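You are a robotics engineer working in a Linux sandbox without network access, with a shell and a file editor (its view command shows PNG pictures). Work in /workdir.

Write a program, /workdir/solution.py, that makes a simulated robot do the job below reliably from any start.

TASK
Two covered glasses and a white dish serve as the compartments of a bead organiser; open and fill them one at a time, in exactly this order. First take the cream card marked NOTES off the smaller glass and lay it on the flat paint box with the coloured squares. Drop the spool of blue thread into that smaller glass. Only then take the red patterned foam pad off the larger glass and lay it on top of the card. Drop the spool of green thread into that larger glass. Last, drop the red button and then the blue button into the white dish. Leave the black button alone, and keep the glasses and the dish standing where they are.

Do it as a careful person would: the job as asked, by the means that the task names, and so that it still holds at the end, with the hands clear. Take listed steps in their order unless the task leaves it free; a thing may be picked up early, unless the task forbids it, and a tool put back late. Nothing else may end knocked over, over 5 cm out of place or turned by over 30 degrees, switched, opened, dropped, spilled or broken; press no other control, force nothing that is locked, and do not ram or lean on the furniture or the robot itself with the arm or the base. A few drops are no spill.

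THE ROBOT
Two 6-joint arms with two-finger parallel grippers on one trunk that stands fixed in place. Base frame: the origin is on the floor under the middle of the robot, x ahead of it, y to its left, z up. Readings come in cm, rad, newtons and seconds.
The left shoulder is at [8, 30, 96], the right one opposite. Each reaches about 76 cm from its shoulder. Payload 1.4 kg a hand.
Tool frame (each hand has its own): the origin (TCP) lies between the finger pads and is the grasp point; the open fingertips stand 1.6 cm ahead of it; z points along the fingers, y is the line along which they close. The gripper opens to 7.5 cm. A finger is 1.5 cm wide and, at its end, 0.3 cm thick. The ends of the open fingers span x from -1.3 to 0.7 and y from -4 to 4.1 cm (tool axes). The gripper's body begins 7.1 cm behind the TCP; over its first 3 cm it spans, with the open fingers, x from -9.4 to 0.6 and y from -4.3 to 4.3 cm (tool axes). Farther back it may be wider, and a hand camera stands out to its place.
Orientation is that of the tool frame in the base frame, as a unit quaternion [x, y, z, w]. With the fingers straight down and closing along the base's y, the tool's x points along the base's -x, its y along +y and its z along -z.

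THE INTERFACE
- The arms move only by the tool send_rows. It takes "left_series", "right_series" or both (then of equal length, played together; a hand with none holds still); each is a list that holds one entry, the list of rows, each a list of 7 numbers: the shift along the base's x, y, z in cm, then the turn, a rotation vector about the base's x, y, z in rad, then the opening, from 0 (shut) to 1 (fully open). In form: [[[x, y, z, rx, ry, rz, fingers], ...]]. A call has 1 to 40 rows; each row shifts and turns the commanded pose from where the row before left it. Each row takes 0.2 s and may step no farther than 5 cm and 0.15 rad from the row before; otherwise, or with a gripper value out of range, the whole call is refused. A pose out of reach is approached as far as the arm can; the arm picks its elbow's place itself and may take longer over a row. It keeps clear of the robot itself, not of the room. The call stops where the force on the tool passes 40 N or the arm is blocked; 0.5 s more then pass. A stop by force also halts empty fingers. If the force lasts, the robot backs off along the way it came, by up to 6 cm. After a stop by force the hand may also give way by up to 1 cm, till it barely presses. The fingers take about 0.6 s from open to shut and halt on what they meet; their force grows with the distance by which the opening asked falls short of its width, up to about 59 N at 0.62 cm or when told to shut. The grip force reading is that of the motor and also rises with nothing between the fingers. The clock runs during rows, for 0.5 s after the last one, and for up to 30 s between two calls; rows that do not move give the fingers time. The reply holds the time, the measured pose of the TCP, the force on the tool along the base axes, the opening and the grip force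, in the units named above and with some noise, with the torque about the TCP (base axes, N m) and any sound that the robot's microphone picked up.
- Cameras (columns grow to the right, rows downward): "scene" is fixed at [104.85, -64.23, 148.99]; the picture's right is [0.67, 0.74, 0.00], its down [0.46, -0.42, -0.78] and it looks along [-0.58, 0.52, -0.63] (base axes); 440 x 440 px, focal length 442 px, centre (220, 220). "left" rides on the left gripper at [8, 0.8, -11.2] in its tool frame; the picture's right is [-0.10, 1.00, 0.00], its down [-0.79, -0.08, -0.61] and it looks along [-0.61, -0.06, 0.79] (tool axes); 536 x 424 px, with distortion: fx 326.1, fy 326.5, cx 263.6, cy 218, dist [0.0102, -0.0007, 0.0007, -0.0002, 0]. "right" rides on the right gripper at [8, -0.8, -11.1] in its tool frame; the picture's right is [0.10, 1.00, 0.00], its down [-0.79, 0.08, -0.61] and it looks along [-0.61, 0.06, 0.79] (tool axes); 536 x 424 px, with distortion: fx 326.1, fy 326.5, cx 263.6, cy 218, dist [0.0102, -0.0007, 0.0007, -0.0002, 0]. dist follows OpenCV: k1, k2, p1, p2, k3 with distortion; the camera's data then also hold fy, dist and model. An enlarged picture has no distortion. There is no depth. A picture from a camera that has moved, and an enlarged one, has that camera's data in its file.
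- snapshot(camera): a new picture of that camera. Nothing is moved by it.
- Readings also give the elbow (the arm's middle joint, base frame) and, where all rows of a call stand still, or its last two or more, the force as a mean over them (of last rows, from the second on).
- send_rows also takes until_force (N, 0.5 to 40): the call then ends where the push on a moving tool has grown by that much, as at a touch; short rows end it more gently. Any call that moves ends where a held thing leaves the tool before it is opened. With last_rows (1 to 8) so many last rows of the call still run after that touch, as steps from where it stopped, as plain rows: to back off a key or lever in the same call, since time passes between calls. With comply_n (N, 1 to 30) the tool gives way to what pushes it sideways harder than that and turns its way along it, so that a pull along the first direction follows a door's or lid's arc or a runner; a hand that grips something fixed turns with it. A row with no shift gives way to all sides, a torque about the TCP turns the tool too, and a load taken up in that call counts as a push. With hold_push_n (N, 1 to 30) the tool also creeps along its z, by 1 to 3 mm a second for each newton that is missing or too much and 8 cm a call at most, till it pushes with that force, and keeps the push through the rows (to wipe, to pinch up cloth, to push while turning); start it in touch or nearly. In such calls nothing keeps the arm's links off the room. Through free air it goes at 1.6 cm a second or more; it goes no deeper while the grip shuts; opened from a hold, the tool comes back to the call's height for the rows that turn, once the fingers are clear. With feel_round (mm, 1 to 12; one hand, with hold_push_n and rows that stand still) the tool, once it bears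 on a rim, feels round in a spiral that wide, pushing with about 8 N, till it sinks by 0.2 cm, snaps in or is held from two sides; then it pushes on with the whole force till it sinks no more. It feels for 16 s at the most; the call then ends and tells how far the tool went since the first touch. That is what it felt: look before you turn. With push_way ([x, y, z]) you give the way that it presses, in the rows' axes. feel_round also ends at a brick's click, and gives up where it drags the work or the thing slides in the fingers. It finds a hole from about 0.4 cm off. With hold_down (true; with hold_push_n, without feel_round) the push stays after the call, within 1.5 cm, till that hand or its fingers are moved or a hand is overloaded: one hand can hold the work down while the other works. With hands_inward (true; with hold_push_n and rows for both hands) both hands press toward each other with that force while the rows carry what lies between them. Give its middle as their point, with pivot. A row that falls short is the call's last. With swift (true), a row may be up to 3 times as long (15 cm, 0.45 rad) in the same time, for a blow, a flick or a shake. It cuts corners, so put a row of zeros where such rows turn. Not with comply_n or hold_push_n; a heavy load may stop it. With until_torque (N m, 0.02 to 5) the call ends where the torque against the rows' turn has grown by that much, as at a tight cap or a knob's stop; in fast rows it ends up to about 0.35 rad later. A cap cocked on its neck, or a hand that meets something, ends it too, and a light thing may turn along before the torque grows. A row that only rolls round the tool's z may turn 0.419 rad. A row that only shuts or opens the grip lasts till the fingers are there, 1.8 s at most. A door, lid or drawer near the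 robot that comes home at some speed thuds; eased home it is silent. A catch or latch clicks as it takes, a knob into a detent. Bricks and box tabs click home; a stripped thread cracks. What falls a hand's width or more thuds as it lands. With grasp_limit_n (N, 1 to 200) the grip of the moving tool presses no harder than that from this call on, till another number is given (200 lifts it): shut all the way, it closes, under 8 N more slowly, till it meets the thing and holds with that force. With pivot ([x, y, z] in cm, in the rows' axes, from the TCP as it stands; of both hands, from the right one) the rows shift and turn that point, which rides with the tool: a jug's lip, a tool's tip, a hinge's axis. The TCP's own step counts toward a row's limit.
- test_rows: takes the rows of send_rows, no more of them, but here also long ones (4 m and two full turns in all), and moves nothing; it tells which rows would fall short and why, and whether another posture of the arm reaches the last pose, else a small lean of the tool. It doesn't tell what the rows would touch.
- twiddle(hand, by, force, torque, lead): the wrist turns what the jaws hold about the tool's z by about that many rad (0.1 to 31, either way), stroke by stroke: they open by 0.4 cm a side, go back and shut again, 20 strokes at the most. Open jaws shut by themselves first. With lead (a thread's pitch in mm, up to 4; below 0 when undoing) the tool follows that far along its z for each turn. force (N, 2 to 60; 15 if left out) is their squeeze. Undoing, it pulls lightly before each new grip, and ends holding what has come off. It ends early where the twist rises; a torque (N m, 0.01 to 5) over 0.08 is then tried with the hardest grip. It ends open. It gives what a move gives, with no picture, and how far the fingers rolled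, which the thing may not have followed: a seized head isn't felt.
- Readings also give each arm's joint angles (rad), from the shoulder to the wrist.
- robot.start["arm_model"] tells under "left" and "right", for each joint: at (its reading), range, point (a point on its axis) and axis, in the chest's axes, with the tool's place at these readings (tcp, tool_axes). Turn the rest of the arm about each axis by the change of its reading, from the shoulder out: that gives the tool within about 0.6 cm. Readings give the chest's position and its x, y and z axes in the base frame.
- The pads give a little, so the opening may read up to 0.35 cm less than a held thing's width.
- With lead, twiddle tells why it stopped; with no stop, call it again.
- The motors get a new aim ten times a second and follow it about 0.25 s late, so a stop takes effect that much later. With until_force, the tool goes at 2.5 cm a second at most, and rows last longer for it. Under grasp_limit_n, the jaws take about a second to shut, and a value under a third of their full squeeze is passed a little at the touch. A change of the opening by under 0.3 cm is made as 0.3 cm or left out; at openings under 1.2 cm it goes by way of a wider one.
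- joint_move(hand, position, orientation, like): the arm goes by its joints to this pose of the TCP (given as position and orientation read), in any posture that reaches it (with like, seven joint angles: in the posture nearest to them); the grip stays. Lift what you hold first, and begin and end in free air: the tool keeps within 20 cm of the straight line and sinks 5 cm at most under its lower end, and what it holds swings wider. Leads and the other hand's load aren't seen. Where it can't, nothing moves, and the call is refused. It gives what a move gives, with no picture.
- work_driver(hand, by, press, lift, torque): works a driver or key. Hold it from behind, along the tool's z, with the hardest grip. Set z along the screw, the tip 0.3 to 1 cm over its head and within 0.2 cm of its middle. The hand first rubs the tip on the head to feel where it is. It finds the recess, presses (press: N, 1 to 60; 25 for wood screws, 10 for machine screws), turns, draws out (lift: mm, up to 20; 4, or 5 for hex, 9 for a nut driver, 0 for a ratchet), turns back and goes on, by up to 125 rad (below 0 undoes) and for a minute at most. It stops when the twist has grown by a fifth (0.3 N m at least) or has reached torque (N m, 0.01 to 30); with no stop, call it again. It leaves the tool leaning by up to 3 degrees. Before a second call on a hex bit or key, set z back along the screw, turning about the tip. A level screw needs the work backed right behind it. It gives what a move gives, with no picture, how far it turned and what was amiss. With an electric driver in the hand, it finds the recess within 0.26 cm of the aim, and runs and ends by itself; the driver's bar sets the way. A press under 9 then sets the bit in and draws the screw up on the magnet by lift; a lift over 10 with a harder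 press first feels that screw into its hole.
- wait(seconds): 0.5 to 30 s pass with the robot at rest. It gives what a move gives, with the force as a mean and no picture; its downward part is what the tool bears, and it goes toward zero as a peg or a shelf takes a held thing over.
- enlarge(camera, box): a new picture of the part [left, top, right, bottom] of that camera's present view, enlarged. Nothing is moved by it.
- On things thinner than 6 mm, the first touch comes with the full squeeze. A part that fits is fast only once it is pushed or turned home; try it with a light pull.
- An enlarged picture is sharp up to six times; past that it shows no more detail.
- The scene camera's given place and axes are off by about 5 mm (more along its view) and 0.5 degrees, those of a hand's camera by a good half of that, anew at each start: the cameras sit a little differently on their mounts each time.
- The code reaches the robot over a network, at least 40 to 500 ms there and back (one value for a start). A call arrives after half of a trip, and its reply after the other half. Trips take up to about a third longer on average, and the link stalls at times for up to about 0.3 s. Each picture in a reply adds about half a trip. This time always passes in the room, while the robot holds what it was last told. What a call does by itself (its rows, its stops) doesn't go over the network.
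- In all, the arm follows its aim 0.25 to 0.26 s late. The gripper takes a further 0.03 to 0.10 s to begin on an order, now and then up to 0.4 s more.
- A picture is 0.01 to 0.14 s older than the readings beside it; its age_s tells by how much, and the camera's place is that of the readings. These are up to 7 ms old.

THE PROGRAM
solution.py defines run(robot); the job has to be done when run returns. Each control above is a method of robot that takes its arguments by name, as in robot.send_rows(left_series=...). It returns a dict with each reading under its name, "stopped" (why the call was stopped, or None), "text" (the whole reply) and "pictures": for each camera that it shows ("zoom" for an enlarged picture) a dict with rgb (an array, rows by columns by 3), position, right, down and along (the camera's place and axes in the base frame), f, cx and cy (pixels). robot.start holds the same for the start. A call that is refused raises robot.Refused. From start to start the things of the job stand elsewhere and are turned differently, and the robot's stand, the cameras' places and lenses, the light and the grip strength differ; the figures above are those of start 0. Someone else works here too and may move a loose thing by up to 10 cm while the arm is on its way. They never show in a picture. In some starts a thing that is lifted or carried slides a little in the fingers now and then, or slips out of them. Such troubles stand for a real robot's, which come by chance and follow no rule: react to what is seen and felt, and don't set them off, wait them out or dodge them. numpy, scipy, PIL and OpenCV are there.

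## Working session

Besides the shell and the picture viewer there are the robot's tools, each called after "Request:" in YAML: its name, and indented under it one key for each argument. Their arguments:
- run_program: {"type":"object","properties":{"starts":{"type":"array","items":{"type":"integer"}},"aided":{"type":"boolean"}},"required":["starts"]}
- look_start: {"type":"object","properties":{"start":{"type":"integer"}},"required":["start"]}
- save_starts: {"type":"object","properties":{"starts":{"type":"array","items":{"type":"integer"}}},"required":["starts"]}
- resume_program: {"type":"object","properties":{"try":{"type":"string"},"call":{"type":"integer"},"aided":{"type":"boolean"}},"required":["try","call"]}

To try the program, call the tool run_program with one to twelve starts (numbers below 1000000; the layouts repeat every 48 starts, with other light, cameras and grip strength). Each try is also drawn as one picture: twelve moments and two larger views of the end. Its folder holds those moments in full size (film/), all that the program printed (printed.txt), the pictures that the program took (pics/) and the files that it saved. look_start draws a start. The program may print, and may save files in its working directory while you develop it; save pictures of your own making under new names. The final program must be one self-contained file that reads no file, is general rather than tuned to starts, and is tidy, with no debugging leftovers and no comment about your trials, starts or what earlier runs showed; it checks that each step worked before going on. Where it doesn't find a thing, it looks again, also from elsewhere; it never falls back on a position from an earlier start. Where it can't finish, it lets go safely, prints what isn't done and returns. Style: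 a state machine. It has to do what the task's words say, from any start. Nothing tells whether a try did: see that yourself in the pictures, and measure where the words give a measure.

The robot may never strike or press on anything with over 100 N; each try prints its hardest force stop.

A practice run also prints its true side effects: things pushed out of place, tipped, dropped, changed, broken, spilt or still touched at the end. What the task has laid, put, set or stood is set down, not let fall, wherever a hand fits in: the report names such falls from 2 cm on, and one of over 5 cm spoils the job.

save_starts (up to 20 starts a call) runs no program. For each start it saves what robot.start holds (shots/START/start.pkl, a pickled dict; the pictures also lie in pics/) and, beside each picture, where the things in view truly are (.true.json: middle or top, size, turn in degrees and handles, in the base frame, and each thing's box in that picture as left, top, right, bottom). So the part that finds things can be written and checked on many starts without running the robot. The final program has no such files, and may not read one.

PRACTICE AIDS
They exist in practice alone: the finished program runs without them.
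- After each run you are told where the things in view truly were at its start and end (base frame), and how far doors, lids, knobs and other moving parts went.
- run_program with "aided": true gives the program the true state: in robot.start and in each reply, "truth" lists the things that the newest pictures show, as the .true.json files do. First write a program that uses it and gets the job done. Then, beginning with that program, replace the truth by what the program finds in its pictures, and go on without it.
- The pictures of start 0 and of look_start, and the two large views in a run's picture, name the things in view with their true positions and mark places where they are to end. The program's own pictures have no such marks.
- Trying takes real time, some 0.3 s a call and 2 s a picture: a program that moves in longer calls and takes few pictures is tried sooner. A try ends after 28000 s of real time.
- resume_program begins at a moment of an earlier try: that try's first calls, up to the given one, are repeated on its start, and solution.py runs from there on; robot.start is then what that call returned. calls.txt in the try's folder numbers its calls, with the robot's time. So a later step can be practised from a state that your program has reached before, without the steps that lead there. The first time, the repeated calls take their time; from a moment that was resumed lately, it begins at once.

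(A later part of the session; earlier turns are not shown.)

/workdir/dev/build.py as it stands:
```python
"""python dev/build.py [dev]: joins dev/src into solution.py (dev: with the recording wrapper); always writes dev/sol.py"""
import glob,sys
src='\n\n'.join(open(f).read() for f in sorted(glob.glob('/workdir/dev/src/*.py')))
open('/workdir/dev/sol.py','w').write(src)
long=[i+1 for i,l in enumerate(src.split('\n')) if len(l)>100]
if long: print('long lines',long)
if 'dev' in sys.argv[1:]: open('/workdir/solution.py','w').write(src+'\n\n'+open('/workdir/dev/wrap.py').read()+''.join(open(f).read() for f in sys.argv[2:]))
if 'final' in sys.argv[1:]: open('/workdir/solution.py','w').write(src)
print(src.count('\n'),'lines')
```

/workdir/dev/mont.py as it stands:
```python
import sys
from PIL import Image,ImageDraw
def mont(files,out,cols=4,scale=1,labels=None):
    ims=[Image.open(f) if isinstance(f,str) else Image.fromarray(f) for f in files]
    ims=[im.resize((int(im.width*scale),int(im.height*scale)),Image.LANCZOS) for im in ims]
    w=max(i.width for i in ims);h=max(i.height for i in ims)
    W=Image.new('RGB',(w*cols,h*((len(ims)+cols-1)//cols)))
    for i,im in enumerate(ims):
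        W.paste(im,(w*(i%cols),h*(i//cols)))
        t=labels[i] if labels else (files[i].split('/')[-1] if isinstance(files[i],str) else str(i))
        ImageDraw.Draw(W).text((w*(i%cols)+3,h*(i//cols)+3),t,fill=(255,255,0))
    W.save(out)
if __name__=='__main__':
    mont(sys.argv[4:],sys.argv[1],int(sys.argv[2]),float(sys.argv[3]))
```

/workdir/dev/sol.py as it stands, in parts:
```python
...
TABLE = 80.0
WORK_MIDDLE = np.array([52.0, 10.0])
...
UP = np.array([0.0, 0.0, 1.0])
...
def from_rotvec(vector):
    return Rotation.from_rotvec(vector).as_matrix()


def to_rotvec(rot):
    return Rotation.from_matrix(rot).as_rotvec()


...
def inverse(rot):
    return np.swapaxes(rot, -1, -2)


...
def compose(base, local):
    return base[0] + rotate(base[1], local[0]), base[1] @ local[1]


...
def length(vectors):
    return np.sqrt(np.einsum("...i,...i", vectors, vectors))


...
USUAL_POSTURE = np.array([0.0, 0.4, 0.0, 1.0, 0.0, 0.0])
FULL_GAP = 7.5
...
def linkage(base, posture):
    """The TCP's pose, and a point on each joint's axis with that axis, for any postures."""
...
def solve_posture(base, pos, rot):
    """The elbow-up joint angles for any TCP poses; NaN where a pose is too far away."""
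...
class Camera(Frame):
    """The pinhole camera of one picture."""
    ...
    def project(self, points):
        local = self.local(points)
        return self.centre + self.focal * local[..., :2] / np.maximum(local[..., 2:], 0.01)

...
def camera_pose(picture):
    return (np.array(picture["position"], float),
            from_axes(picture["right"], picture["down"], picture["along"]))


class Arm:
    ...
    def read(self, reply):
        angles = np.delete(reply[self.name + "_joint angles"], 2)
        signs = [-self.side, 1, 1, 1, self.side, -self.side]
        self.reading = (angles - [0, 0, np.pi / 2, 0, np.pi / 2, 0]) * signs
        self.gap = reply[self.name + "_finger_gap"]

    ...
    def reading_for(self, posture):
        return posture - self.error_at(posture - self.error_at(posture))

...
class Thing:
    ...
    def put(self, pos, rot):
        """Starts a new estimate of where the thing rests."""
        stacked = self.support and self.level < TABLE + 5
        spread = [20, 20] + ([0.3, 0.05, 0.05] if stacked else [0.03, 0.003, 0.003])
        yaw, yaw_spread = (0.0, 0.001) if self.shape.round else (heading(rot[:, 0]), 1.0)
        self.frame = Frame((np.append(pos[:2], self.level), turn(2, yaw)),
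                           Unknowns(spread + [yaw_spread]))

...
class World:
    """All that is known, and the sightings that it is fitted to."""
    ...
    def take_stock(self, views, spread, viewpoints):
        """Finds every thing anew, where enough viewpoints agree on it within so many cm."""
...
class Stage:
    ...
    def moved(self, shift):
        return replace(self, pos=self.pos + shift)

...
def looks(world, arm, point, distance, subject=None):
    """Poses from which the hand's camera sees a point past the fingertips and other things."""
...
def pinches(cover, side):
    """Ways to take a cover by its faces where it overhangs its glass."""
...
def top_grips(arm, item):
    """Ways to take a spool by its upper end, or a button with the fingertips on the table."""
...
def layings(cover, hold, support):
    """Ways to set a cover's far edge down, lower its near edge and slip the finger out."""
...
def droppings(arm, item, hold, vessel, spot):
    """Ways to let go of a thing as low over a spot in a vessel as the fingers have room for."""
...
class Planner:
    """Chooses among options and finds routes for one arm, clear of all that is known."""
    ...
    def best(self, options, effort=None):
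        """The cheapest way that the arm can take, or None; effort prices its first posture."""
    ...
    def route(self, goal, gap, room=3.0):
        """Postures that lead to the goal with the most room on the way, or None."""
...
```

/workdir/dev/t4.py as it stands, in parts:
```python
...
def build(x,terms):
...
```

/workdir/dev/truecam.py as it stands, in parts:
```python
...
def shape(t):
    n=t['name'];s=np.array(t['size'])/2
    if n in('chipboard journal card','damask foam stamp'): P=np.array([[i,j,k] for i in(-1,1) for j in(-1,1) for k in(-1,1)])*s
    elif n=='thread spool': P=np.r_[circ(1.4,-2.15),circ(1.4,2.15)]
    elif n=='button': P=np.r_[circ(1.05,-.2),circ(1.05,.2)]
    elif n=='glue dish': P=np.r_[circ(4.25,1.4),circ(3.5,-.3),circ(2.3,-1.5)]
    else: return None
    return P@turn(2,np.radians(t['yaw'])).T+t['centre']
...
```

```bash
cd /workdir && cat > dev/src/6_control.py <<'EOF'
# ---------------------------------------------------------------------------------------------
# Moving and looking
# ---------------------------------------------------------------------------------------------

FRICTION_LAG = np.radians([0.23, 0.47, 0.38, 0.30, 0.42, 0.33])
PARKED = np.array([0.35, -0.35, 0.45, 1.2, 0.0, 0.0])
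BRISK, CAREFUL, GENTLE = (3.6, 0.12), (2.4, 0.09), (0.8, 0.05)     # cm and rad a row
MOST_ROWS = 40


class Setback(Exception):
    """Something did not go as planned."""


def eased(poses, pace):
    """Fractional indices into a path, one a row, that start and end slowly and keep a pace."""
    pos, rot = poses
    rows = np.maximum(length(np.diff(pos, axis=0)) / pace[0],
                      length(to_rotvec(rot[1:] @ inverse(rot[:-1]))) / pace[1])
    rows = np.append(0, np.cumsum(rows + 1e-6))
    count = int(rows[-1]) + 3
    speeds = np.minimum(np.minimum(np.arange(count), np.arange(count)[::-1]) + 1, 3)
    return np.interp(np.cumsum(speeds) / speeds.sum() * rows[-1], rows, np.arange(len(rows)))


def between(values, indices):
    """The rows of an array at fractional indices."""
    return np.apply_along_axis(lambda each: np.interp(indices, np.arange(len(each)), each), 0,
                               np.asarray(values, float))


class Rig:
    """Sends the robot its orders and keeps the world's model up with the replies."""

    def __init__(self, robot, world):
        self.robot, self.world = robot, world

    def send(self, arm, commands, gaps, **settings):
        """Plays joint commands as rows; an arm that is stopped starts afresh from where it is."""
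        for first in range(0, len(commands), MOST_ROWS):
            part = slice(first, first + MOST_ROWS)
            pos, rot = linkage(arm.nominal_base, np.vstack([arm.command, commands[part]]))[:2]
            shifts, turns = np.diff(pos, axis=0), to_rotvec(rot[1:] @ inverse(rot[:-1]))
            rows = np.column_stack([shifts / np.maximum(1, length(shifts) / 4.99)[:, None],
                                    turns / np.maximum(1, length(turns) / 0.149)[:, None],
                                    np.clip(np.divide(gaps[part], FULL_GAP), 0, 1)])
            reply = self.robot.send_rows(**{arm.name + "_series": [rows.tolist()]}, **settings)
            for each in self.world.arms:
                each.read(reply)
            arm.command, arm.opening = commands[part][-1], gaps[part][-1]
            if reply["stopped"] or "out of reach" in reply["text"]:
                arm.command = arm.reading
                raise Setback(reply["stopped"] or "a pose was out of reach")

    def follow(self, arm, postures, gaps):
        """Moves through true postures, leading each joint by what its friction holds back."""
        readings = np.array([arm.reading_for(posture) for posture in postures])
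        leads = [arm.command - arm.reading]
        for step in np.diff(np.vstack([arm.reading, readings]), axis=0):
            leads.append(np.clip(leads[-1] + 4 * step, -FRICTION_LAG, FRICTION_LAG))
        commands = readings + leads[1:]
        self.send(arm, np.vstack([commands, commands[-1]]), np.append(gaps, gaps[-1]))

    def settle(self, arm, stage, tolerance=0.15):
        """Corrects what is left of the tool's distance from a stage."""
        target = arm.reading_for(solve_posture(arm.base, stage.pos, stage.rot))
        for _ in range(3):
            if length(arm.pose[0] - stage.pos) < tolerance:
                return
            error, lead = target - arm.reading, arm.command - arm.reading
            onward = error * lead > 0
            lead = np.where(onward, np.clip(np.abs(lead), 0.7 * FRICTION_LAG, 3 * FRICTION_LAG),
                            0.7 * FRICTION_LAG) * np.clip(error / 0.002, -1, 1)
            self.send(arm, np.tile(target + lead, (2, 1)), [arm.opening] * 2)

    def travel(self, arm, posture, gap=FULL_GAP):
        """Goes to a posture by a clear route; an empty hand takes the gap on the way."""
        path = Planner(self.world, arm).route(posture, arm.gap if arm.load else max(gap, arm.gap))
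        if path is None:
            raise Setback("no clear route")
        indices = eased(linkage(arm.base, path)[:2], CAREFUL if arm.load else BRISK)
        gaps = np.linspace(arm.opening, 0.0 if arm.load else gap, len(indices))
        self.follow(arm, between(path, indices), gaps)

    def glide(self, arm, *stages):
        """Goes slowly through some stages in straight lines."""
        (pos, rot), postures, gaps = arm.pose, [arm.posture], [arm.opening]
        shares = np.linspace(0.05, 1, 20)[:, None]
        for stage in stages:
            rots = from_rotvec(shares * to_rotvec(stage.rot @ rot.T)) @ rot
            postures.extend(solve_posture(arm.base, pos + shares * (stage.pos - pos), rots))
            gaps.extend(gaps[-1] + shares[:, 0] * ((0.0 if arm.load else stage.gap) - gaps[-1]))
            pos, rot = stage.pos, stage.rot
        if np.isnan(postures).any():
            raise Setback("a pose was out of reach")
        indices = eased(linkage(arm.base, postures)[:2], GENTLE)
        self.follow(arm, between(postures, indices), between(gaps, indices))

    def set_gap(self, arm, gap, **settings):
        self.send(arm, np.tile(arm.command, (2, 1)), [gap] * 2, **settings)

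    def park(self, arm):
        posture = PARKED * [arm.side, 1, 1, 1, 1, 1]
        if length(posture - arm.posture) > 0.15:
            self.travel(arm, posture)

    def snap(self, arm):
        return self.world.view(self.robot.snapshot(camera=arm.name)["pictures"][arm.name], arm)

    def zoom(self, point, radius):
        """An enlarged view from the scene camera round a point; None if that is out of sight."""
        picture = self.robot.start["pictures"]["scene"]
        camera = Camera(picture, camera_pose(picture), self.world.scene_error)
        size = np.array(picture["rgb"].shape[1::-1])
        half = int(min(radius * camera.focal / length(point - camera.pos), size.min() / 2))
        middle = np.clip(camera.project(point), half, size - half).astype(int)
        if np.abs(middle - camera.project(point)).max() > 1.3 * half:
            return None
        box = np.append(middle - half, middle + half).tolist()
        return self.world.view(self.robot.enlarge(camera="scene", box=box)["pictures"]["zoom"])

    def look_at(self, arm, point, distance, subject=None, effort=None):
        """A view of a point from the arm's camera; None if the arm has no pose for that."""
        way = Planner(self.world, arm).best(looks(self.world, arm, point, distance, subject),
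                                            effort)
        if not way:
            return None
        self.travel(arm, way.posture)
        return self.snap(arm)
EOF
cat > dev/src/7_job.py <<'EOF'
# ---------------------------------------------------------------------------------------------
# The job
# ---------------------------------------------------------------------------------------------

class State(enum.Enum):
    SURVEY = enum.auto()
    CALIBRATE = enum.auto()
    PLAN = enum.auto()
    APPROACH = enum.auto()
    GRASP = enum.auto()
    CARRY = enum.auto()
    RELEASE = enum.auto()
    VERIFY = enum.auto()
    FINISH = enum.auto()
    DONE = enum.auto()


class Job:
    """The state machine; each state is the method of its name and returns the next state."""

    def __init__(self, robot):
        self.world = world = World(robot.start)
        self.rig = Rig(robot, world)
        self.steps = [(world.card, world.box), (world.spools["blue"], world.small_glass),
                      (world.pad, world.card), (world.spools["green"], world.large_glass),
                      (world.buttons["red"], world.dish), (world.buttons["blue"], world.dish)]
        self.views = []
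        self.arm = self.side = self.way = None

    def run(self):
        state = State.SURVEY
        while state is not State.DONE:
            state = getattr(self, state.name.lower())()

    @property
    def item(self):
        return self.steps[0][0]

    @property
    def target(self):
        return self.steps[0][1]

    def survey(self):
        for arm in self.world.arms:
            self.rig.follow(arm, arm.posture + np.linspace(0, 0.35, 7)[1:, None] * [0, 0, -1, 0.5, 0, 0],
                            [FULL_GAP] * 6)
            self.rig.park(arm)
        views = [self.rig.zoom(np.array([WORK_MIDDLE[0], y, TABLE + 3]), 26) for y in (-40, -15, 10, 35, 60)]
        for arm in self.world.arms:
            for x, y in ((48, 40), (56, 15)):
                views.append(self.rig.look_at(arm, np.array([x, WORK_MIDDLE[1] + arm.side * y, TABLE]), 40))
            self.rig.park(arm)
        self.views = [view for view in views if view]
        self.world.take_stock(self.views, 7.0, 1)
        return State.CALIBRATE

    def calibrate(self):
        world = self.world
        subjects = ([world.card, world.box, world.spools["blue"], world.card, world.buttons["blue"]],
                    [world.pad, world.dish, world.box, world.spools["green"], world.buttons["red"]])
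        for arm, things in zip(world.arms, subjects):
            visited = [USUAL_POSTURE]
            for thing in things:
                if thing.frame:
                    view = self.rig.look_at(arm, thing.pos, 30, thing, lambda postures: -4 * length(postures[:, None] - visited).min(1) + length(postures - arm.posture))
                    visited.append(arm.posture)
                    if view:
                        self.views.append(view)
            self.rig.park(arm)
        world.take_stock(self.views, 5.0, 1)
        world.take_stock(self.views, 1.5, 2)
        self.views = []
        return State.PLAN

    def grasps(self, arm, side):
        return Planner(self.world, arm).best(pinches(self.item, side) if side else top_grips(arm, self.item))

    def releases(self, arm, hold):
        item, target = self.steps[0]
        if target.shape.floor:
            spot = target.pos[:2]
            if target is self.world.dish:
                spot = spot + [0, 1.15 if item is self.world.buttons["blue"] else -1.15]
            return Planner(self.world, arm).best(droppings(arm, item, hold, target, spot))
        return Planner(self.world, arm).best(layings(item, hold, target))

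    def plan(self):
        choices = []
        for arm in self.world.arms:
            self.rig.park(arm)
        for arm in self.world.arms:
            for side in ((0,) if self.item.shape.round else (1, -1)):
                grasp = self.grasps(arm, side)
                release = grasp and self.releases(arm, grasp.hold)
                if release:
                    choices.append((grasp.cost + release.cost, arm, side, grasp))
        _, self.arm, self.side, self.way = min(choices, key=lambda choice: choice[0])
        return State.APPROACH

    def approach(self):
        arm = self.arm
        self.rig.travel(arm, self.way.posture, self.way.stages[0].gap)
        frame = self.item.frame
        if self.item not in self.world.observe(self.rig.snap(arm), [self.item]):
            print("NOT SEEN")
            self.world.observe(self.rig.look_at(arm, self.item.pos, 36, self.item), [self.item])
        if self.item.frame is not frame:
            return State.PLAN
        self.way = self.grasps(arm, self.side)
        return State.GRASP if length(self.way.posture - arm.posture) < 0.4 else State.APPROACH

    def grasp(self):
        arm, rig = self.arm, self.rig
        _, before, around, closing, lifted = self.way.stages
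        rig.glide(arm, before)
        was = self.item.pos
        self.world.observe(rig.snap(arm), [self.item])
        around, closing, lifted = (stage.moved(self.item.pos - was) for stage in (around, closing, lifted))
        rig.settle(arm, before)
        rig.glide(arm, around)
        rig.settle(arm, around, 0.2)
        rig.glide(arm, closing)
        rig.set_gap(arm, 0.0, grasp_limit_n=25)
        arm.load, arm.hold, self.item.frame = self.item, self.way.hold, None
        rig.glide(arm, lifted)
        return State.CARRY

    def carry(self):
        arm = self.arm
        self.way = self.releases(arm, arm.hold)
        self.rig.travel(arm, self.way.posture)
        self.world.observe(self.rig.snap(arm), [self.target])
        self.way = self.releases(arm, arm.hold)
        return State.RELEASE if length(self.way.posture - arm.posture) < 0.4 else State.CARRY

    def release(self):
        arm, rig = self.arm, self.rig
        above, lowest, opened, *away = self.way.stages
        rig.glide(arm, above)
        rig.glide(arm, lowest)
        rig.settle(arm, lowest, 0.25)
        self.item.support = self.target
        pose = compose(arm.pose, arm.hold)
        arm.load = arm.hold = None
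        rig.set_gap(arm, opened.gap)
        for stage in away:
            rig.glide(arm, stage)
        if not self.target.shape.floor:
            self.item.put(*pose)
        return State.VERIFY

    def verify(self):
        view = self.rig.look_at(self.arm, self.target.pos + self.target.shape.height / 2 * UP, 26, self.target)
        self.world.observe(view, [self.item])
        self.steps.pop(0)
        return State.PLAN if self.steps else State.FINISH

    def finish(self):
        for arm in self.world.arms:
            self.rig.park(arm)
        return State.DONE


def run(robot):
    Job(robot).run()
EOF
cat > dev/wrap.py <<'EOF'
# ---- dev wrapper
import pickle as _pk, time as _tm, traceback as _tb
np.set_printoptions(precision=2, suppress=True, linewidth=170)
_WATCH = False
class _Rec:
    def __init__(s, r): s.r = r; s.start = r.start; s.Refused = r.Refused; s.log = []; s.keep('start', {}, r.start); s.last = r.start
    def keep(s, n, k, r):
        r = dict(r); r['pictures'] = {c: dict(p, rgb=cv2.imencode('.png', p['rgb'])[1]) for c, p in r.get('pictures', {}).items()}; s.log.append((n, k, r))
    def __getattr__(s, n):
        def f(**k):
            r = getattr(s.r, n)(**k); s.keep(n, k, r)
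            if 't' in r and 'left_position' in r: s.last = r
            odd = [l for l in r['text'].split('\n') if l and not l.startswith(('t:', 'left', 'right', 'chest', 'truth'))]
            if n == 'send_rows' and (odd or r['stopped']): print('   #%d' % (len(s.log) - 1), r['stopped'], odd)
            return r
        return f
def run(robot):
    rec = _Rec(robot); job = Job(rec); w = job.world; count = [0]
    def traced(name, f):
        def g():
            count[0] += 1
            if count[0] > 150: raise RuntimeError('too many states')
            a = job.arm
            print('#%d t=%.0f %s' % (len(rec.log) - 1, rec.last['t'], name.upper()), job.steps[0][0].name if job.steps else '', *((a.name, a.pose[0], 'gap', a.gap, rec.last[a.name + '_finger_force']) if a else ()))
            job.state_name = name
            out = f()
            if name in ('survey', 'calibrate'):
                print('   ', {t.name: (t.pos[:2].round(1).tolist(), sum(f is t.frame for f, m in w.sightings)) for t in w.placed})
                for a in w.arms: print('   ', a.shift.value, np.degrees(a.bend.value[:6]), a.mount_error.value[:3])
            return out
        return g
    for st in State:
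        if hasattr(job, st.name.lower()): setattr(job, st.name.lower(), traced(st.name.lower(), getattr(job, st.name.lower())))
    obs = w.observe
    def observe(view, *a, **k):
        fr = {t: t.frame for t in w.things}; c = view.camera.carrier; p = c and c.pos.copy()
        seen = obs(view, *a, **k)
        print('   #%d saw' % (len(rec.log) - 1), [t.name for t in seen], 'corr', c and c.pos - p, *['MOVED %s %s' % (t.name, t.pos - (fr[t].pos if fr[t] else 0)) for t in seen if t.frame is not fr[t]])
        return seen
    w.observe = observe
    glide = job.rig.glide
    def watched(arm, *stages, **k):
        glide(arm, *stages, **k)
        print('   #%d glide err' % (len(rec.log) - 1), arm.pose[0] - stages[-1].pos, 'tilt %.0f' % np.degrees(np.arcsin(-np.clip(stages[-1].rot[2, 2], -1, 1))), 'F', rec.last[arm.name + '_ft_force'], 'gap', arm.gap)
        if _WATCH and _WATCH(job): job.rig.zoom(arm.pose[0], 13)
    job.rig.glide = watched
    try: job.run()
    except Exception: print(_tb.format_exc())
    print('END t=%.0f calls %d cpu %.0f' % (rec.last['t'], len(rec.log), _tm.process_time()))
    _pk.dump(rec.log, open('log.pkl', 'wb'))
    print('\n' * 3000)
EOF
echo "_WATCH = lambda job: not job.item.shape.round" > dev/w1.py
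python dev/build.py dev dev/w1.py
```

```text
long lines [1319, 1322, 1325, 1333, 1339, 1350, 1392, 1427]
1439 lines
```

Request:
run_program:
  starts: [12]

```text
start 12: the program ran to its end; ended at 377 s after 190 calls; force stops 0; side effects: none; picture: runs/008_start12/film.png
truly, at the start (base frame, cm): chipboard journal card middle [55.4, 24.6, 88.1], turned 108.0 degrees; paint box middle [55.0, 7.8, 80.8], turned -14.0 degrees; thread spool middle [59.6, 33.0, 82.1], turned -111.0 degrees; glass of colour wash middle [55.4, 24.6, 84.0], turned 18.0 degrees; damask foam stamp middle [56.6, -7.5, 89.6], turned 120.0 degrees; thread spool middle [41.7, -9.1, 82.1], turned -163.0 degrees; rinse glass middle [56.6, -7.5, 84.6], turned 120.0 degrees; button middle [41.7, -13.9, 80.2], turned -136.0 degrees; glue dish middle [53.6, -35.5, 81.5], turned 58.0 degrees; button middle [39.1, 1.1, 80.2], turned -17.0 degrees; button middle [59.0, 47.1, 80.2], turned -90.0 degrees; spare black brayer middle [76.8, -49.0, 81.3], turned -87.0 degrees; bottom tea-dyed page middle [81.0, -28.5, 80.0], its own corners [[66.7, -18.2, 80.0], [67.4, -39.8, 80.1], [95.3, -38.8, 80.0], [94.6, -17.2, 80.0]], 100% lying open; middle tea-dyed page middle [81.3, -28.9, 80.1], its own corners [[67.4, -18.0, 80.0], [67.3, -39.6, 80.1], [95.2, -39.8, 80.0], [95.3, -18.2, 80.1]], 100% lying open; top tea-dyed page middle [81.6, -29.3, 80.1], its own corners [[68.2, -17.8, 80.1], [67.1, -39.4, 80.1], [95.0, -40.8, 80.1], [96.1, -19.2, 80.1]], 100% lying open; sienna brayer middle [77.5, -4.0, 81.3], turned -89.0 degrees
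truly, at the end (base frame, cm): chipboard journal card middle [55.8, 4.7, 81.7], turned 159.0 degrees; paint box middle [55.0, 7.8, 80.8], turned -15.0 degrees; thread spool middle [54.5, 24.8, 83.3], turned -121.0 degrees; glass of colour wash middle [55.3, 24.6, 84.0], turned 17.0 degrees; damask foam stamp middle [57.4, 6.5, 82.2], turned 82.0 degrees; thread spool middle [57.2, -6.6, 83.3], turned -179.0 degrees; rinse glass middle [56.6, -7.5, 84.6], turned 120.0 degrees; button middle [53.4, -36.6, 81.0], turned 37.0 degrees; glue dish middle [53.6, -35.5, 81.5], turned 58.0 degrees; button middle [53.5, -34.4, 81.2], turned -116.0 degrees; button middle [59.0, 47.1, 80.2], turned -90.0 degrees
truly, parts that move: sienna brayer roller turns from 0 (shut) to 360 (open) degrees: 0 at the start, 0 to 0 on the way, 0 at the end; spare black brayer roller turns from 0 (shut) to 360 (open) degrees: 0 at the start, 0 to 0 on the way, 0 at the end
```

```bash
cd /workdir; grep -v '^$' $(ls -d runs/* | tail -1)/printed.txt | cut -c1-260
```

```text
#0 t=0 SURVEY card
    {'foam pad': ([56.2, -7.6], 4), 'card': ([55.3, 24.6], 4), 'paint box': ([54.8, 7.5], 6), 'white dish': ([52.9, -36.1], 3), 'blue spool': ([59.6, 33.0], 5), 'green spool': ([41.4, -9.2], 6), 'red button': ([41.3, -14.0], 6), 'blue button': ([38.8, 1.1], 5)
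    [-0.91 -0.67  0.33] [-0.37 -0.3  -0.82 -1.12  1.63  2.53] [ 0.15  0.11 -0.47]
    [-1.09 -0.27 -0.15] [-0.34 -0.56 -0.37 -1.64  1.38 -0.95] [-0.14  0.1   0.13]
#19 t=33 CALIBRATE card
    {'foam pad': ([56.5, -7.8], 5), 'card': ([55.5, 24.4], 6), 'paint box': ([55.1, 7.5], 9), 'white dish': ([53.5, -36.0], 6), 'blue spool': ([59.7, 32.8], 8), 'green spool': ([41.8, -9.4], 8), 'red button': ([41.7, -14.2], 8), 'blue button': ([39.2, 0.8], 7)
    [-1.39 -0.68  0.43] [-0.11 -0.36  0.67 -3.86  1.14  3.44] [ 0.13  0.16 -0.5 ]
    [-1.15 -0.21 -0.1 ] [-1.16 -0.11 -0.26 -2.24  2.35 -1.53] [-0.14  0.02  0.11]
#42 t=93 PLAN card
#42 t=93 APPROACH card left [24.01 36.52 99.94] gap 7.5 0.1
   #44 saw ['card', 'blue spool'] corr [-0.09 -0.05 -0.18]
#44 t=103 GRASP card left [51.17 32.92 97.95] gap 3.4 0.2
   #45 glide err [0.03 0.04 0.18] tilt 24 F [-0.4, 0.8, 0.9] gap 3.4
   #47 saw [] corr [0. 0. 0.]
   #49 glide err [-0.05 -0.01 -0.41] tilt 24 F [4.3, 3.1, -0.6] gap 3.4
   #52 glide err [-0.04  0.03 -0.51] tilt 24 F [2.1, 1.9, -1.9] gap 3.4
   #55 glide err [-0.04  0.15 -0.5 ] tilt 24 F [0.5, -0.5, -1.8] gap 0.15
#56 t=120 CARRY card left [53.39 28.92 95.31] gap 0.15 25.5
   #58 saw ['paint box'] corr [ 0.34 -0.15 -0.24]
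#58 t=129 RELEASE card left [47.84  6.75 91.  ] gap 0.15 25.0
   #59 glide err [ 0.05 -0.   -0.01] tilt 16 F [2.8, -1.6, -2.6] gap 0.15
   #61 glide err [-0.04  0.1  -0.22] tilt 16 F [-2.0, 0.2, 1.7] gap 0.15
   #64 glide err [-0.1  0.1 -0.4] tilt 40 F [-0.2, -0.1, -2.1] gap 3.05
   #66 glide err [-0.02  0.13 -0.33] tilt 40 F [3.9, -0.7, -1.9] gap 3.05
   #68 glide err [-0.04  0.16 -0.41] tilt 40 F [-0.5, 0.5, -2.0] gap 3.05
#69 t=144 VERIFY card left [46.65  7.34 88.99] gap 3.05 0.0
   #71 saw ['card'] corr [ 0.01 -0.    0.02] MOVED card [ 1.06 -0.62 -0.05]
#71 t=147 PLAN blue spool left [50.67 11.23 92.69] gap 7.5 0.1
#72 t=151 APPROACH blue spool left [ 23.36  36.31 100.26] gap 7.5 0.1
   #74 saw ['blue spool', 'black button'] corr [ 0.12 -0.05  0.15]
#74 t=155 GRASP blue spool left [59.88 32.71 92.37] gap 5.6 0.1
   #75 glide err [0.02 0.03 0.33] tilt 67 F [-4.8, -0.1, 0.2] gap 5.6
   #76 saw ['blue spool'] corr [ 0.18 -0.2   0.12]
   #80 glide err [0.17 0.01 0.39] tilt 70 F [-6.0, -1.2, 0.2] gap 5.6
   #83 glide err [ 0.01 -0.07  0.34] tilt 70 F [0.1, -0.2, -0.5] gap 5.6
   #85 glide err [-0.08  0.16 -0.59] tilt 66 F [-6.1, -1.1, -3.4] gap 2.62
#85 t=172 CARRY blue spool left [59.44 32.86 86.87] gap 2.62 23.1
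   #87 saw [] corr [0. 0. 0.]
#87 t=176 RELEASE blue spool left [55.22 24.36 94.65] gap 2.62 23.0
   #88 glide err [-0.02 -0.02 -0.  ] tilt 62 F [0.7, -0.4, 2.1] gap 2.62
   #89 glide err [0.02 0.07 0.26] tilt 70 F [-3.2, -0.7, 0.2] gap 2.62
   #92 glide err [ 0.05  0.03 -0.45] tilt 62 F [11.7, 0.3, 2.6] gap 3.52
#92 t=187 VERIFY blue spool left [55.31 24.34 94.05] gap 3.52 0.0
   #94 saw ['black button'] corr [ 0.01 -0.06  0.02]
#94 t=191 PLAN foam pad left [51.74 25.42 96.47] gap 7.5 0.1
#95 t=194 APPROACH foam pad left [ 23.59  36.31 100.06] gap 7.5 0.1
   #97 saw ['foam pad'] corr [ 0.08  0.11 -0.19]
#97 t=201 GRASP foam pad left [46.86 -7.59 99.39] gap 3.9 0.1
   #98 glide err [-0.06  0.05  0.2 ] tilt 18 F [0.9, 0.3, 1.7] gap 3.9
   #100 saw ['green spool', 'red button'] corr [ 0.1   0.14 -0.03]
   #104 glide err [0.08 0.19 0.19] tilt 18 F [-4.1, 4.9, 1.2] gap 3.9
   #107 glide err [ 0.06  0.26 -0.77] tilt 18 F [0.0, -0.9, -3.1] gap 3.9
   #110 glide err [-0.03  0.12 -0.54] tilt 18 F [0.5, 0.7, -2.1] gap 0.42
#111 t=221 CARRY foam pad left [50.86 -7.73 96.08] gap 0.42 26.8
   #113 saw ['card'] corr [-0.03  0.01 -0.19] MOVED card [-0.08  1.78  0.47]
#113 t=225 RELEASE foam pad left [49.52  9.37 90.85] gap 0.4 25.4
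   #114 glide err [-0.08  0.16 -0.44] tilt 12 F [2.2, -1.5, -2.8] gap 0.4
   #116 glide err [ 0.06  0.13 -0.11] tilt 12 F [-2.1, 1.5, 2.7] gap 0.4
   #119 glide err [-0.04  0.25 -0.34] tilt 40 F [-0.3, 0.3, -3.0] gap 3.8
   #121 glide err [ 0.01  0.19 -0.29] tilt 40 F [1.8, -1.4, -2.7] gap 3.8
   #123 glide err [ 0.03  0.1  -0.3 ] tilt 40 F [0.4, 0.8, -2.6] gap 3.8
#124 t=241 VERIFY foam pad left [49.11 11.42 89.52] gap 3.8 0.1
   #126 saw [] corr [0. 0. 0.]
#126 t=244 PLAN green spool left [48.8   5.91 93.57] gap 7.5 0.1
#127 t=249 APPROACH green spool right [ 24.08 -37.36  99.66] gap 7.5 0.1
   #129 saw ['green spool', 'red button', 'blue button'] corr [-0.02 -0.1  -0.07]
#129 t=254 GRASP green spool right [41.79 -9.8  92.3 ] gap 5.6 0.0
   #130 glide err [-0.12  0.02  0.14] tilt 85 F [-4.4, -2.0, -0.5] gap 5.6
   #131 saw ['green spool', 'red button'] corr [-0.01 -0.08  0.03]
   #134 glide err [-0.17 -0.04  0.19] tilt 90 F [-2.2, -1.2, 1.2] gap 5.6
   #138 glide err [-0.25 -0.03 -0.06] tilt 90 F [-4.2, -1.5, 0.6] gap 5.6
   #140 glide err [ 0.02 -0.02 -0.34] tilt 85 F [3.4, 2.6, -0.5] gap 2.62
#140 t=271 CARRY green spool right [41.68 -9.66 87.25] gap 2.62 24.2
   #142 saw [] corr [0. 0. 0.]
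#142 t=275 RELEASE green spool right [55.81 -8.58 95.8 ] gap 2.62 24.4
   #143 glide err [-0.15  0.03 -0.18] tilt 54 F [-2.3, -1.0, -0.3] gap 2.62
   #144 glide err [0.07 0.03 0.39] tilt 60 F [-0.9, -0.6, -0.4] gap 2.62
   #149 glide err [-0.01 -0.06 -0.89] tilt 54 F [0.1, 1.2, -2.2] gap 3.52
#149 t=287 VERIFY green spool right [55.83 -8.57 94.57] gap 3.52 0.1
   #151 saw ['red button', 'black button'] corr [0.04 0.09 0.11] MOVED red button [7.26 0.38 0.01]
#151 t=291 PLAN red button right [51.47 -9.7  96.71] gap 7.5 0.0
#152 t=296 APPROACH red button right [ 23.93 -37.07  99.9 ] gap 7.5 0.1
   #154 saw ['red button'] corr [ 0.11 -0.    0.1 ]
#154 t=301 GRASP red button right [ 49.25 -13.74  88.42] gap 4.22 0.0
   #155 glide err [0.05 0.01 0.2 ] tilt 88 F [-5.0, -1.9, -0.5] gap 4.22
   #156 saw ['red button'] corr [0.04 0.   0.04]
   #158 glide err [-0.05 -0.01  0.37] tilt 90 F [-2.9, -0.6, 0.4] gap 4.22
   #160 glide err [0.18 0.07 0.17] tilt 90 F [1.9, 0.9, 0.3] gap 4.22
   #162 glide err [ 0.06 -0.04 -0.34] tilt 85 F [5.7, 1.9, -0.5] gap 2.05
#162 t=314 CARRY red button right [ 48.96 -13.76  85.14] gap 2.05 23.1
   #164 saw ['white dish'] corr [ 0.08  0.11 -0.  ]
#164 t=323 RELEASE red button right [ 53.75 -37.08  87.63] gap 2.05 23.3
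   #165 glide err [0.06 0.07 0.04] tilt 85 F [1.1, 0.0, 0.9] gap 2.05
   #166 glide err [-0.11  0.01  0.07] tilt 90 F [-6.3, 1.5, 0.1] gap 2.05
   #168 glide err [ 0.   -0.02 -0.47] tilt 85 F [4.0, -0.2, -1.4] gap 2.95
#168 t=331 VERIFY red button right [ 53.58 -37.1   87.01] gap 2.95 0.0
   #170 saw ['white dish'] corr [ 0.02 -0.1   0.02]
#170 t=333 PLAN blue button right [ 50.92 -33.42  93.71] gap 7.5 0.1
#171 t=338 APPROACH blue button right [ 24.07 -37.27  99.87] gap 7.5 0.1
   #173 saw ['blue button'] corr [-0.04 -0.1  -0.05]
#173 t=343 GRASP blue button right [38.96  0.92 88.28] gap 4.25 0.0
   #174 glide err [-0.09  0.06  0.2 ] tilt 88 F [-4.3, -4.5, -0.8] gap 4.25
   #175 saw ['blue button'] corr [-0.01 -0.09 -0.04]
   #177 glide err [0.08 0.03 0.39] tilt 90 F [-2.1, -2.2, 1.2] gap 4.25
   #179 glide err [ 0.13 -0.07  0.11] tilt 90 F [0.4, 0.9, 1.2] gap 4.25
   #181 glide err [-0.11  0.05 -0.47] tilt 85 F [4.4, 2.7, -0.8] gap 2.05
#181 t=356 CARRY blue button right [39.04  0.96 84.99] gap 2.05 24.1
   #183 saw ['white dish'] corr [ 0.01 -0.06  0.03]
#183 t=362 RELEASE blue button right [ 53.44 -34.99  87.22] gap 2.05 23.5
   #184 glide err [-0.03  0.04 -0.35] tilt 85 F [3.0, -0.9, 0.4] gap 2.05
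   #185 glide err [-0.09  0.1   0.17] tilt 90 F [-7.1, 0.6, -0.5] gap 2.05
   #187 glide err [-0.04  0.03 -0.34] tilt 85 F [7.6, -0.9, 0.0] gap 2.95
#187 t=370 VERIFY blue button right [ 53.51 -34.7   87.14] gap 2.95 0.1
   #189 saw ['white dish'] corr [0.05 0.02 0.03]
#189 t=372 FINISH  right [ 52.44 -37.52  94.56] gap 7.5 0.1
END t=377 calls 191 cpu 22
```

```bash
cd /workdir
P=runs/008_start12/pics; python dev/mont.py pics/a.png 6 0.7 $(ls $P/*_zoom.png | tail -18)
```

```text
(no output)
```

View /workdir/pics/a.png

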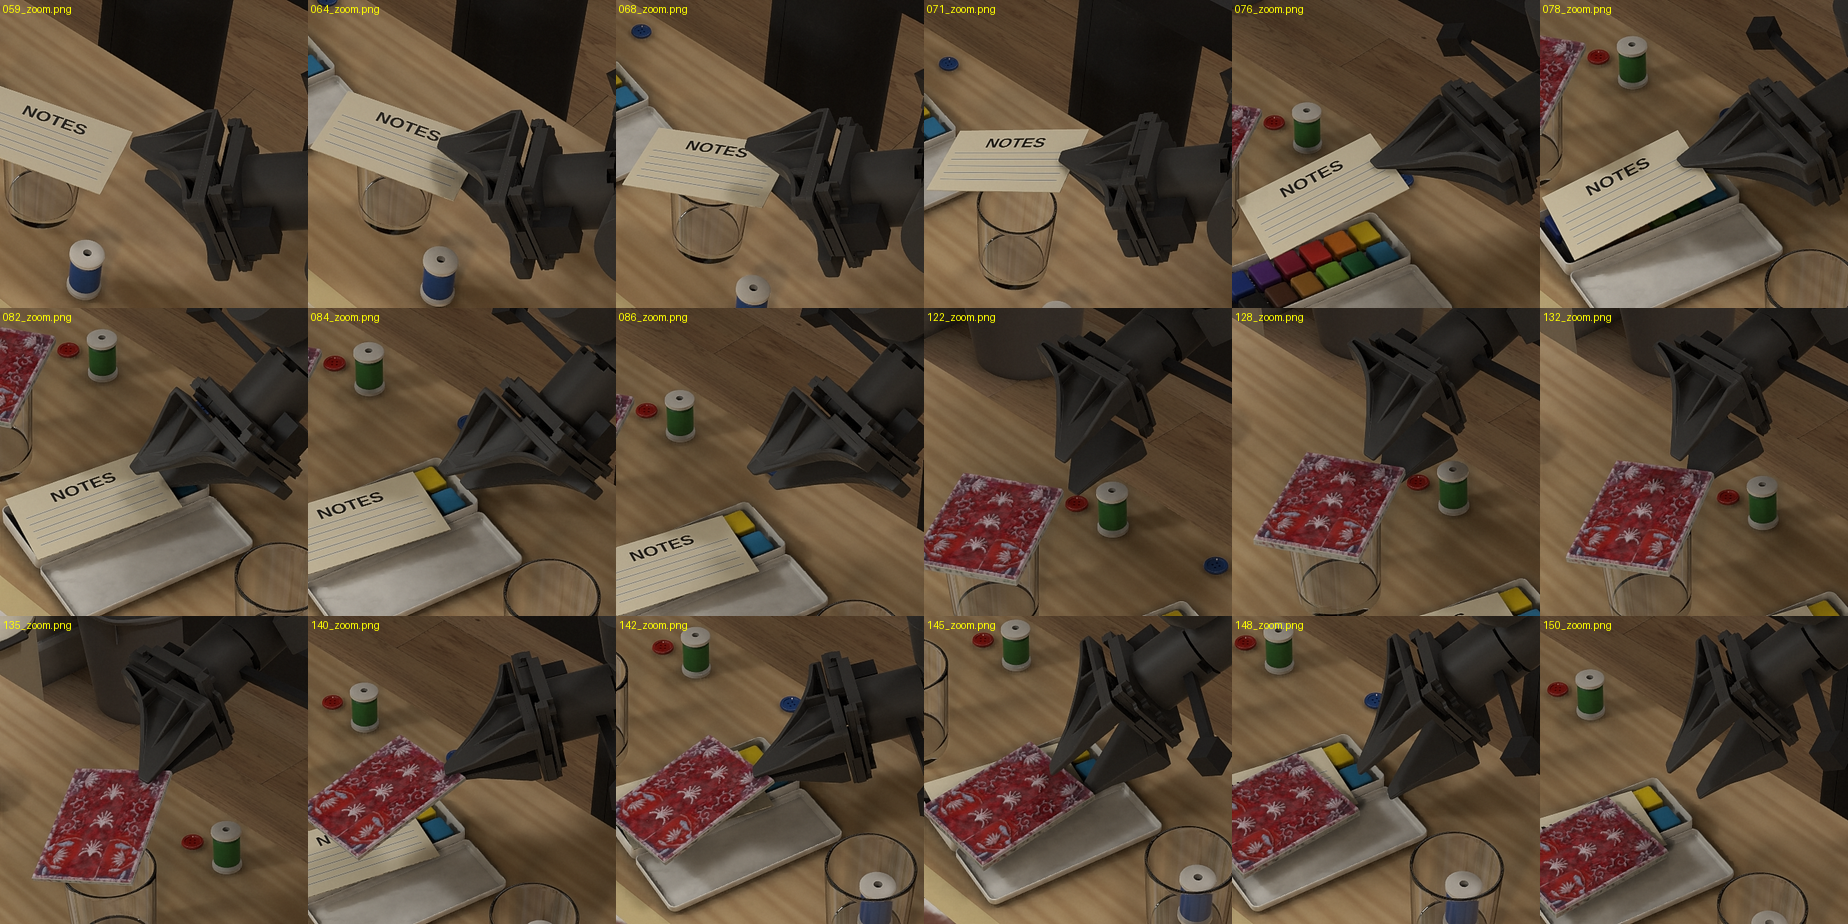

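```bash
cd /workdir && P=runs/008_start12/pics; python dev/mont.py pics/b.png 4 0.9 $P/{044,058,071,074,087,094,113,126,142,151,164,189}_*.png
```

```text
Traceback (most recent call last):
  File "/workdir/dev/mont.py", line 14, in <module>
    mont(sys.argv[4:],sys.argv[1],int(sys.argv[2]),float(sys.argv[3]))
    ~~~~^^^^^^^^^^^^^^^^^^^^^^^^^^^^^^^^^^^^^^^^^^^^^^^^^^^^^^^^^^^^^^
  File "/workdir/dev/mont.py", line 4, in mont
    ims=[Image.open(f) if isinstance(f,str) else Image.fromarray(f) for f in files]
         ~~~~~~~~~~^^^
FileNotFoundError: [Errno 2] No such file or directory: 'runs/008_start12/pics/044_*.png'
```

View /workdir/pics/b.png

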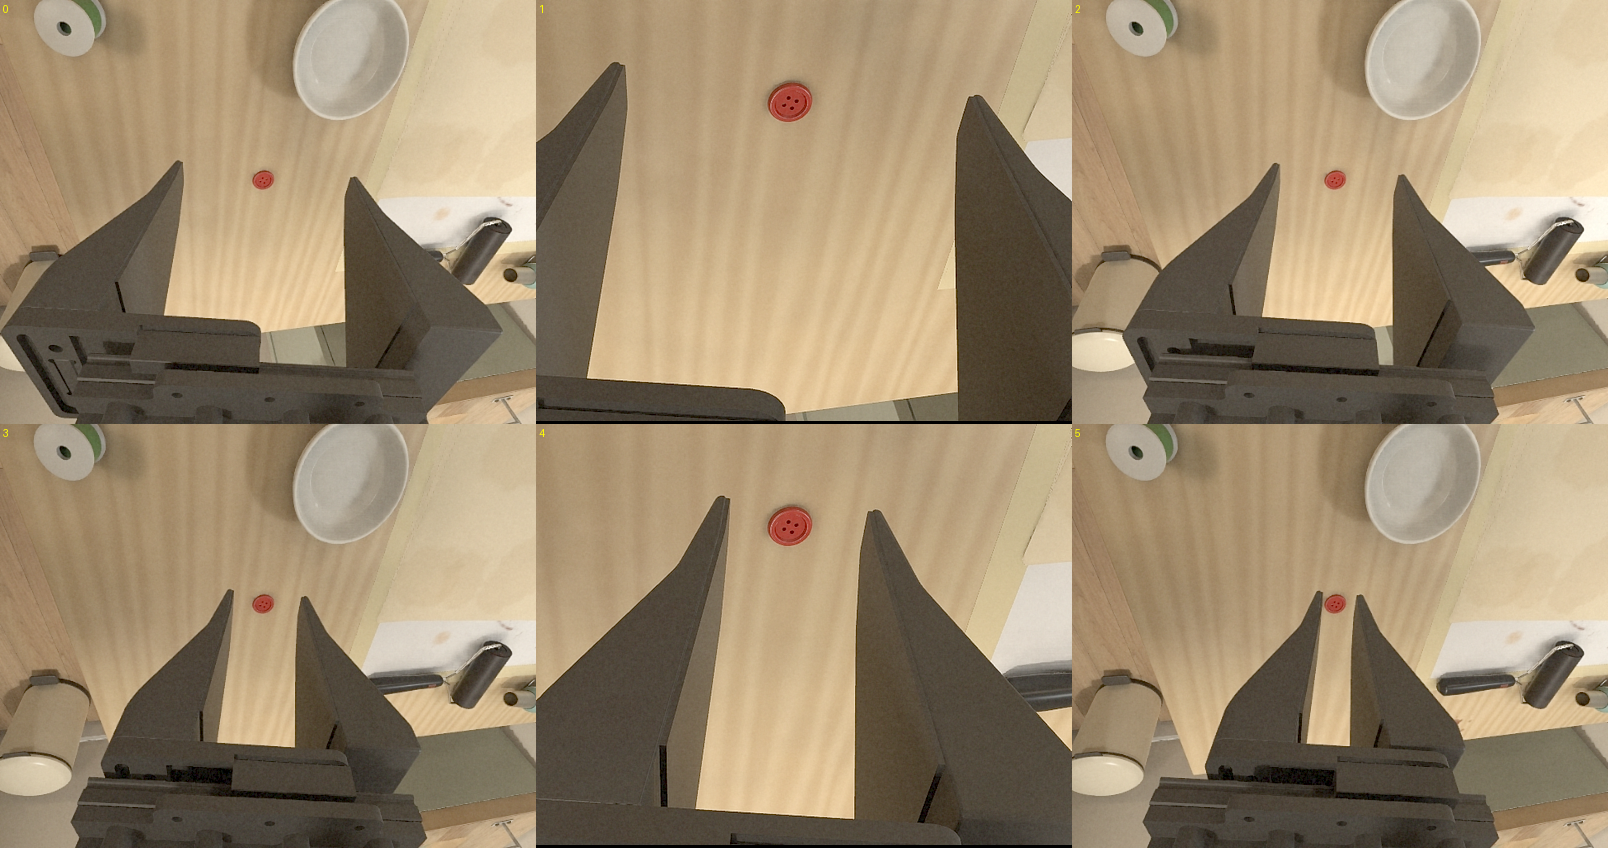

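```bash
cd /workdir && cat >> dev/dv.py <<'EOF'
def rundir(key):
    return sorted(glob.glob(f'/workdir/runs/{key}' if '_' in str(key) else f'/workdir/runs/*_start{key}'))[-1]
def load(key): return pickle.load(open(rundir(key)+'/log.pkl','rb'))
def full(r): return dict(r,pictures={c:dict(p,rgb=cv2.imdecode(p['rgb'],1)) for c,p in r['pictures'].items()})
def pic(r): return list(full(r)['pictures'].values())[0]
EOF
cat > dev/show.py <<'EOF'
"""show.py run cols scale call numbers..."""
from dv import *
L=load(sys.argv[1]);N=list(map(int,sys.argv[4:]))
mont([(255*(pic(L[i][2])['rgb']/255.)**.75).astype('u1') for i in N],'/workdir/pics/a.png',int(sys.argv[2]),float(sys.argv[3]),[str(i) for i in N])
EOF
python dev/show.py 12 4 0.9 44 58 71 74 87 94 113 126 142 151 164 189; sed -n 50,62p runs/008_start12/calls.txt | cut -c1-200
```

```text
50 111.4 s enlarge
51 112.5 s send_rows
52 114.8 s send_rows
53 115.0 s enlarge
54 117.9 s send_rows
55 120.2 s send_rows
56 120.3 s enlarge
57 129.2 s send_rows
58 129.3 s snapshot
59 131.1 s send_rows
60 131.2 s enlarge
61 134.3 s send_rows
62 134.5 s enlarge
```

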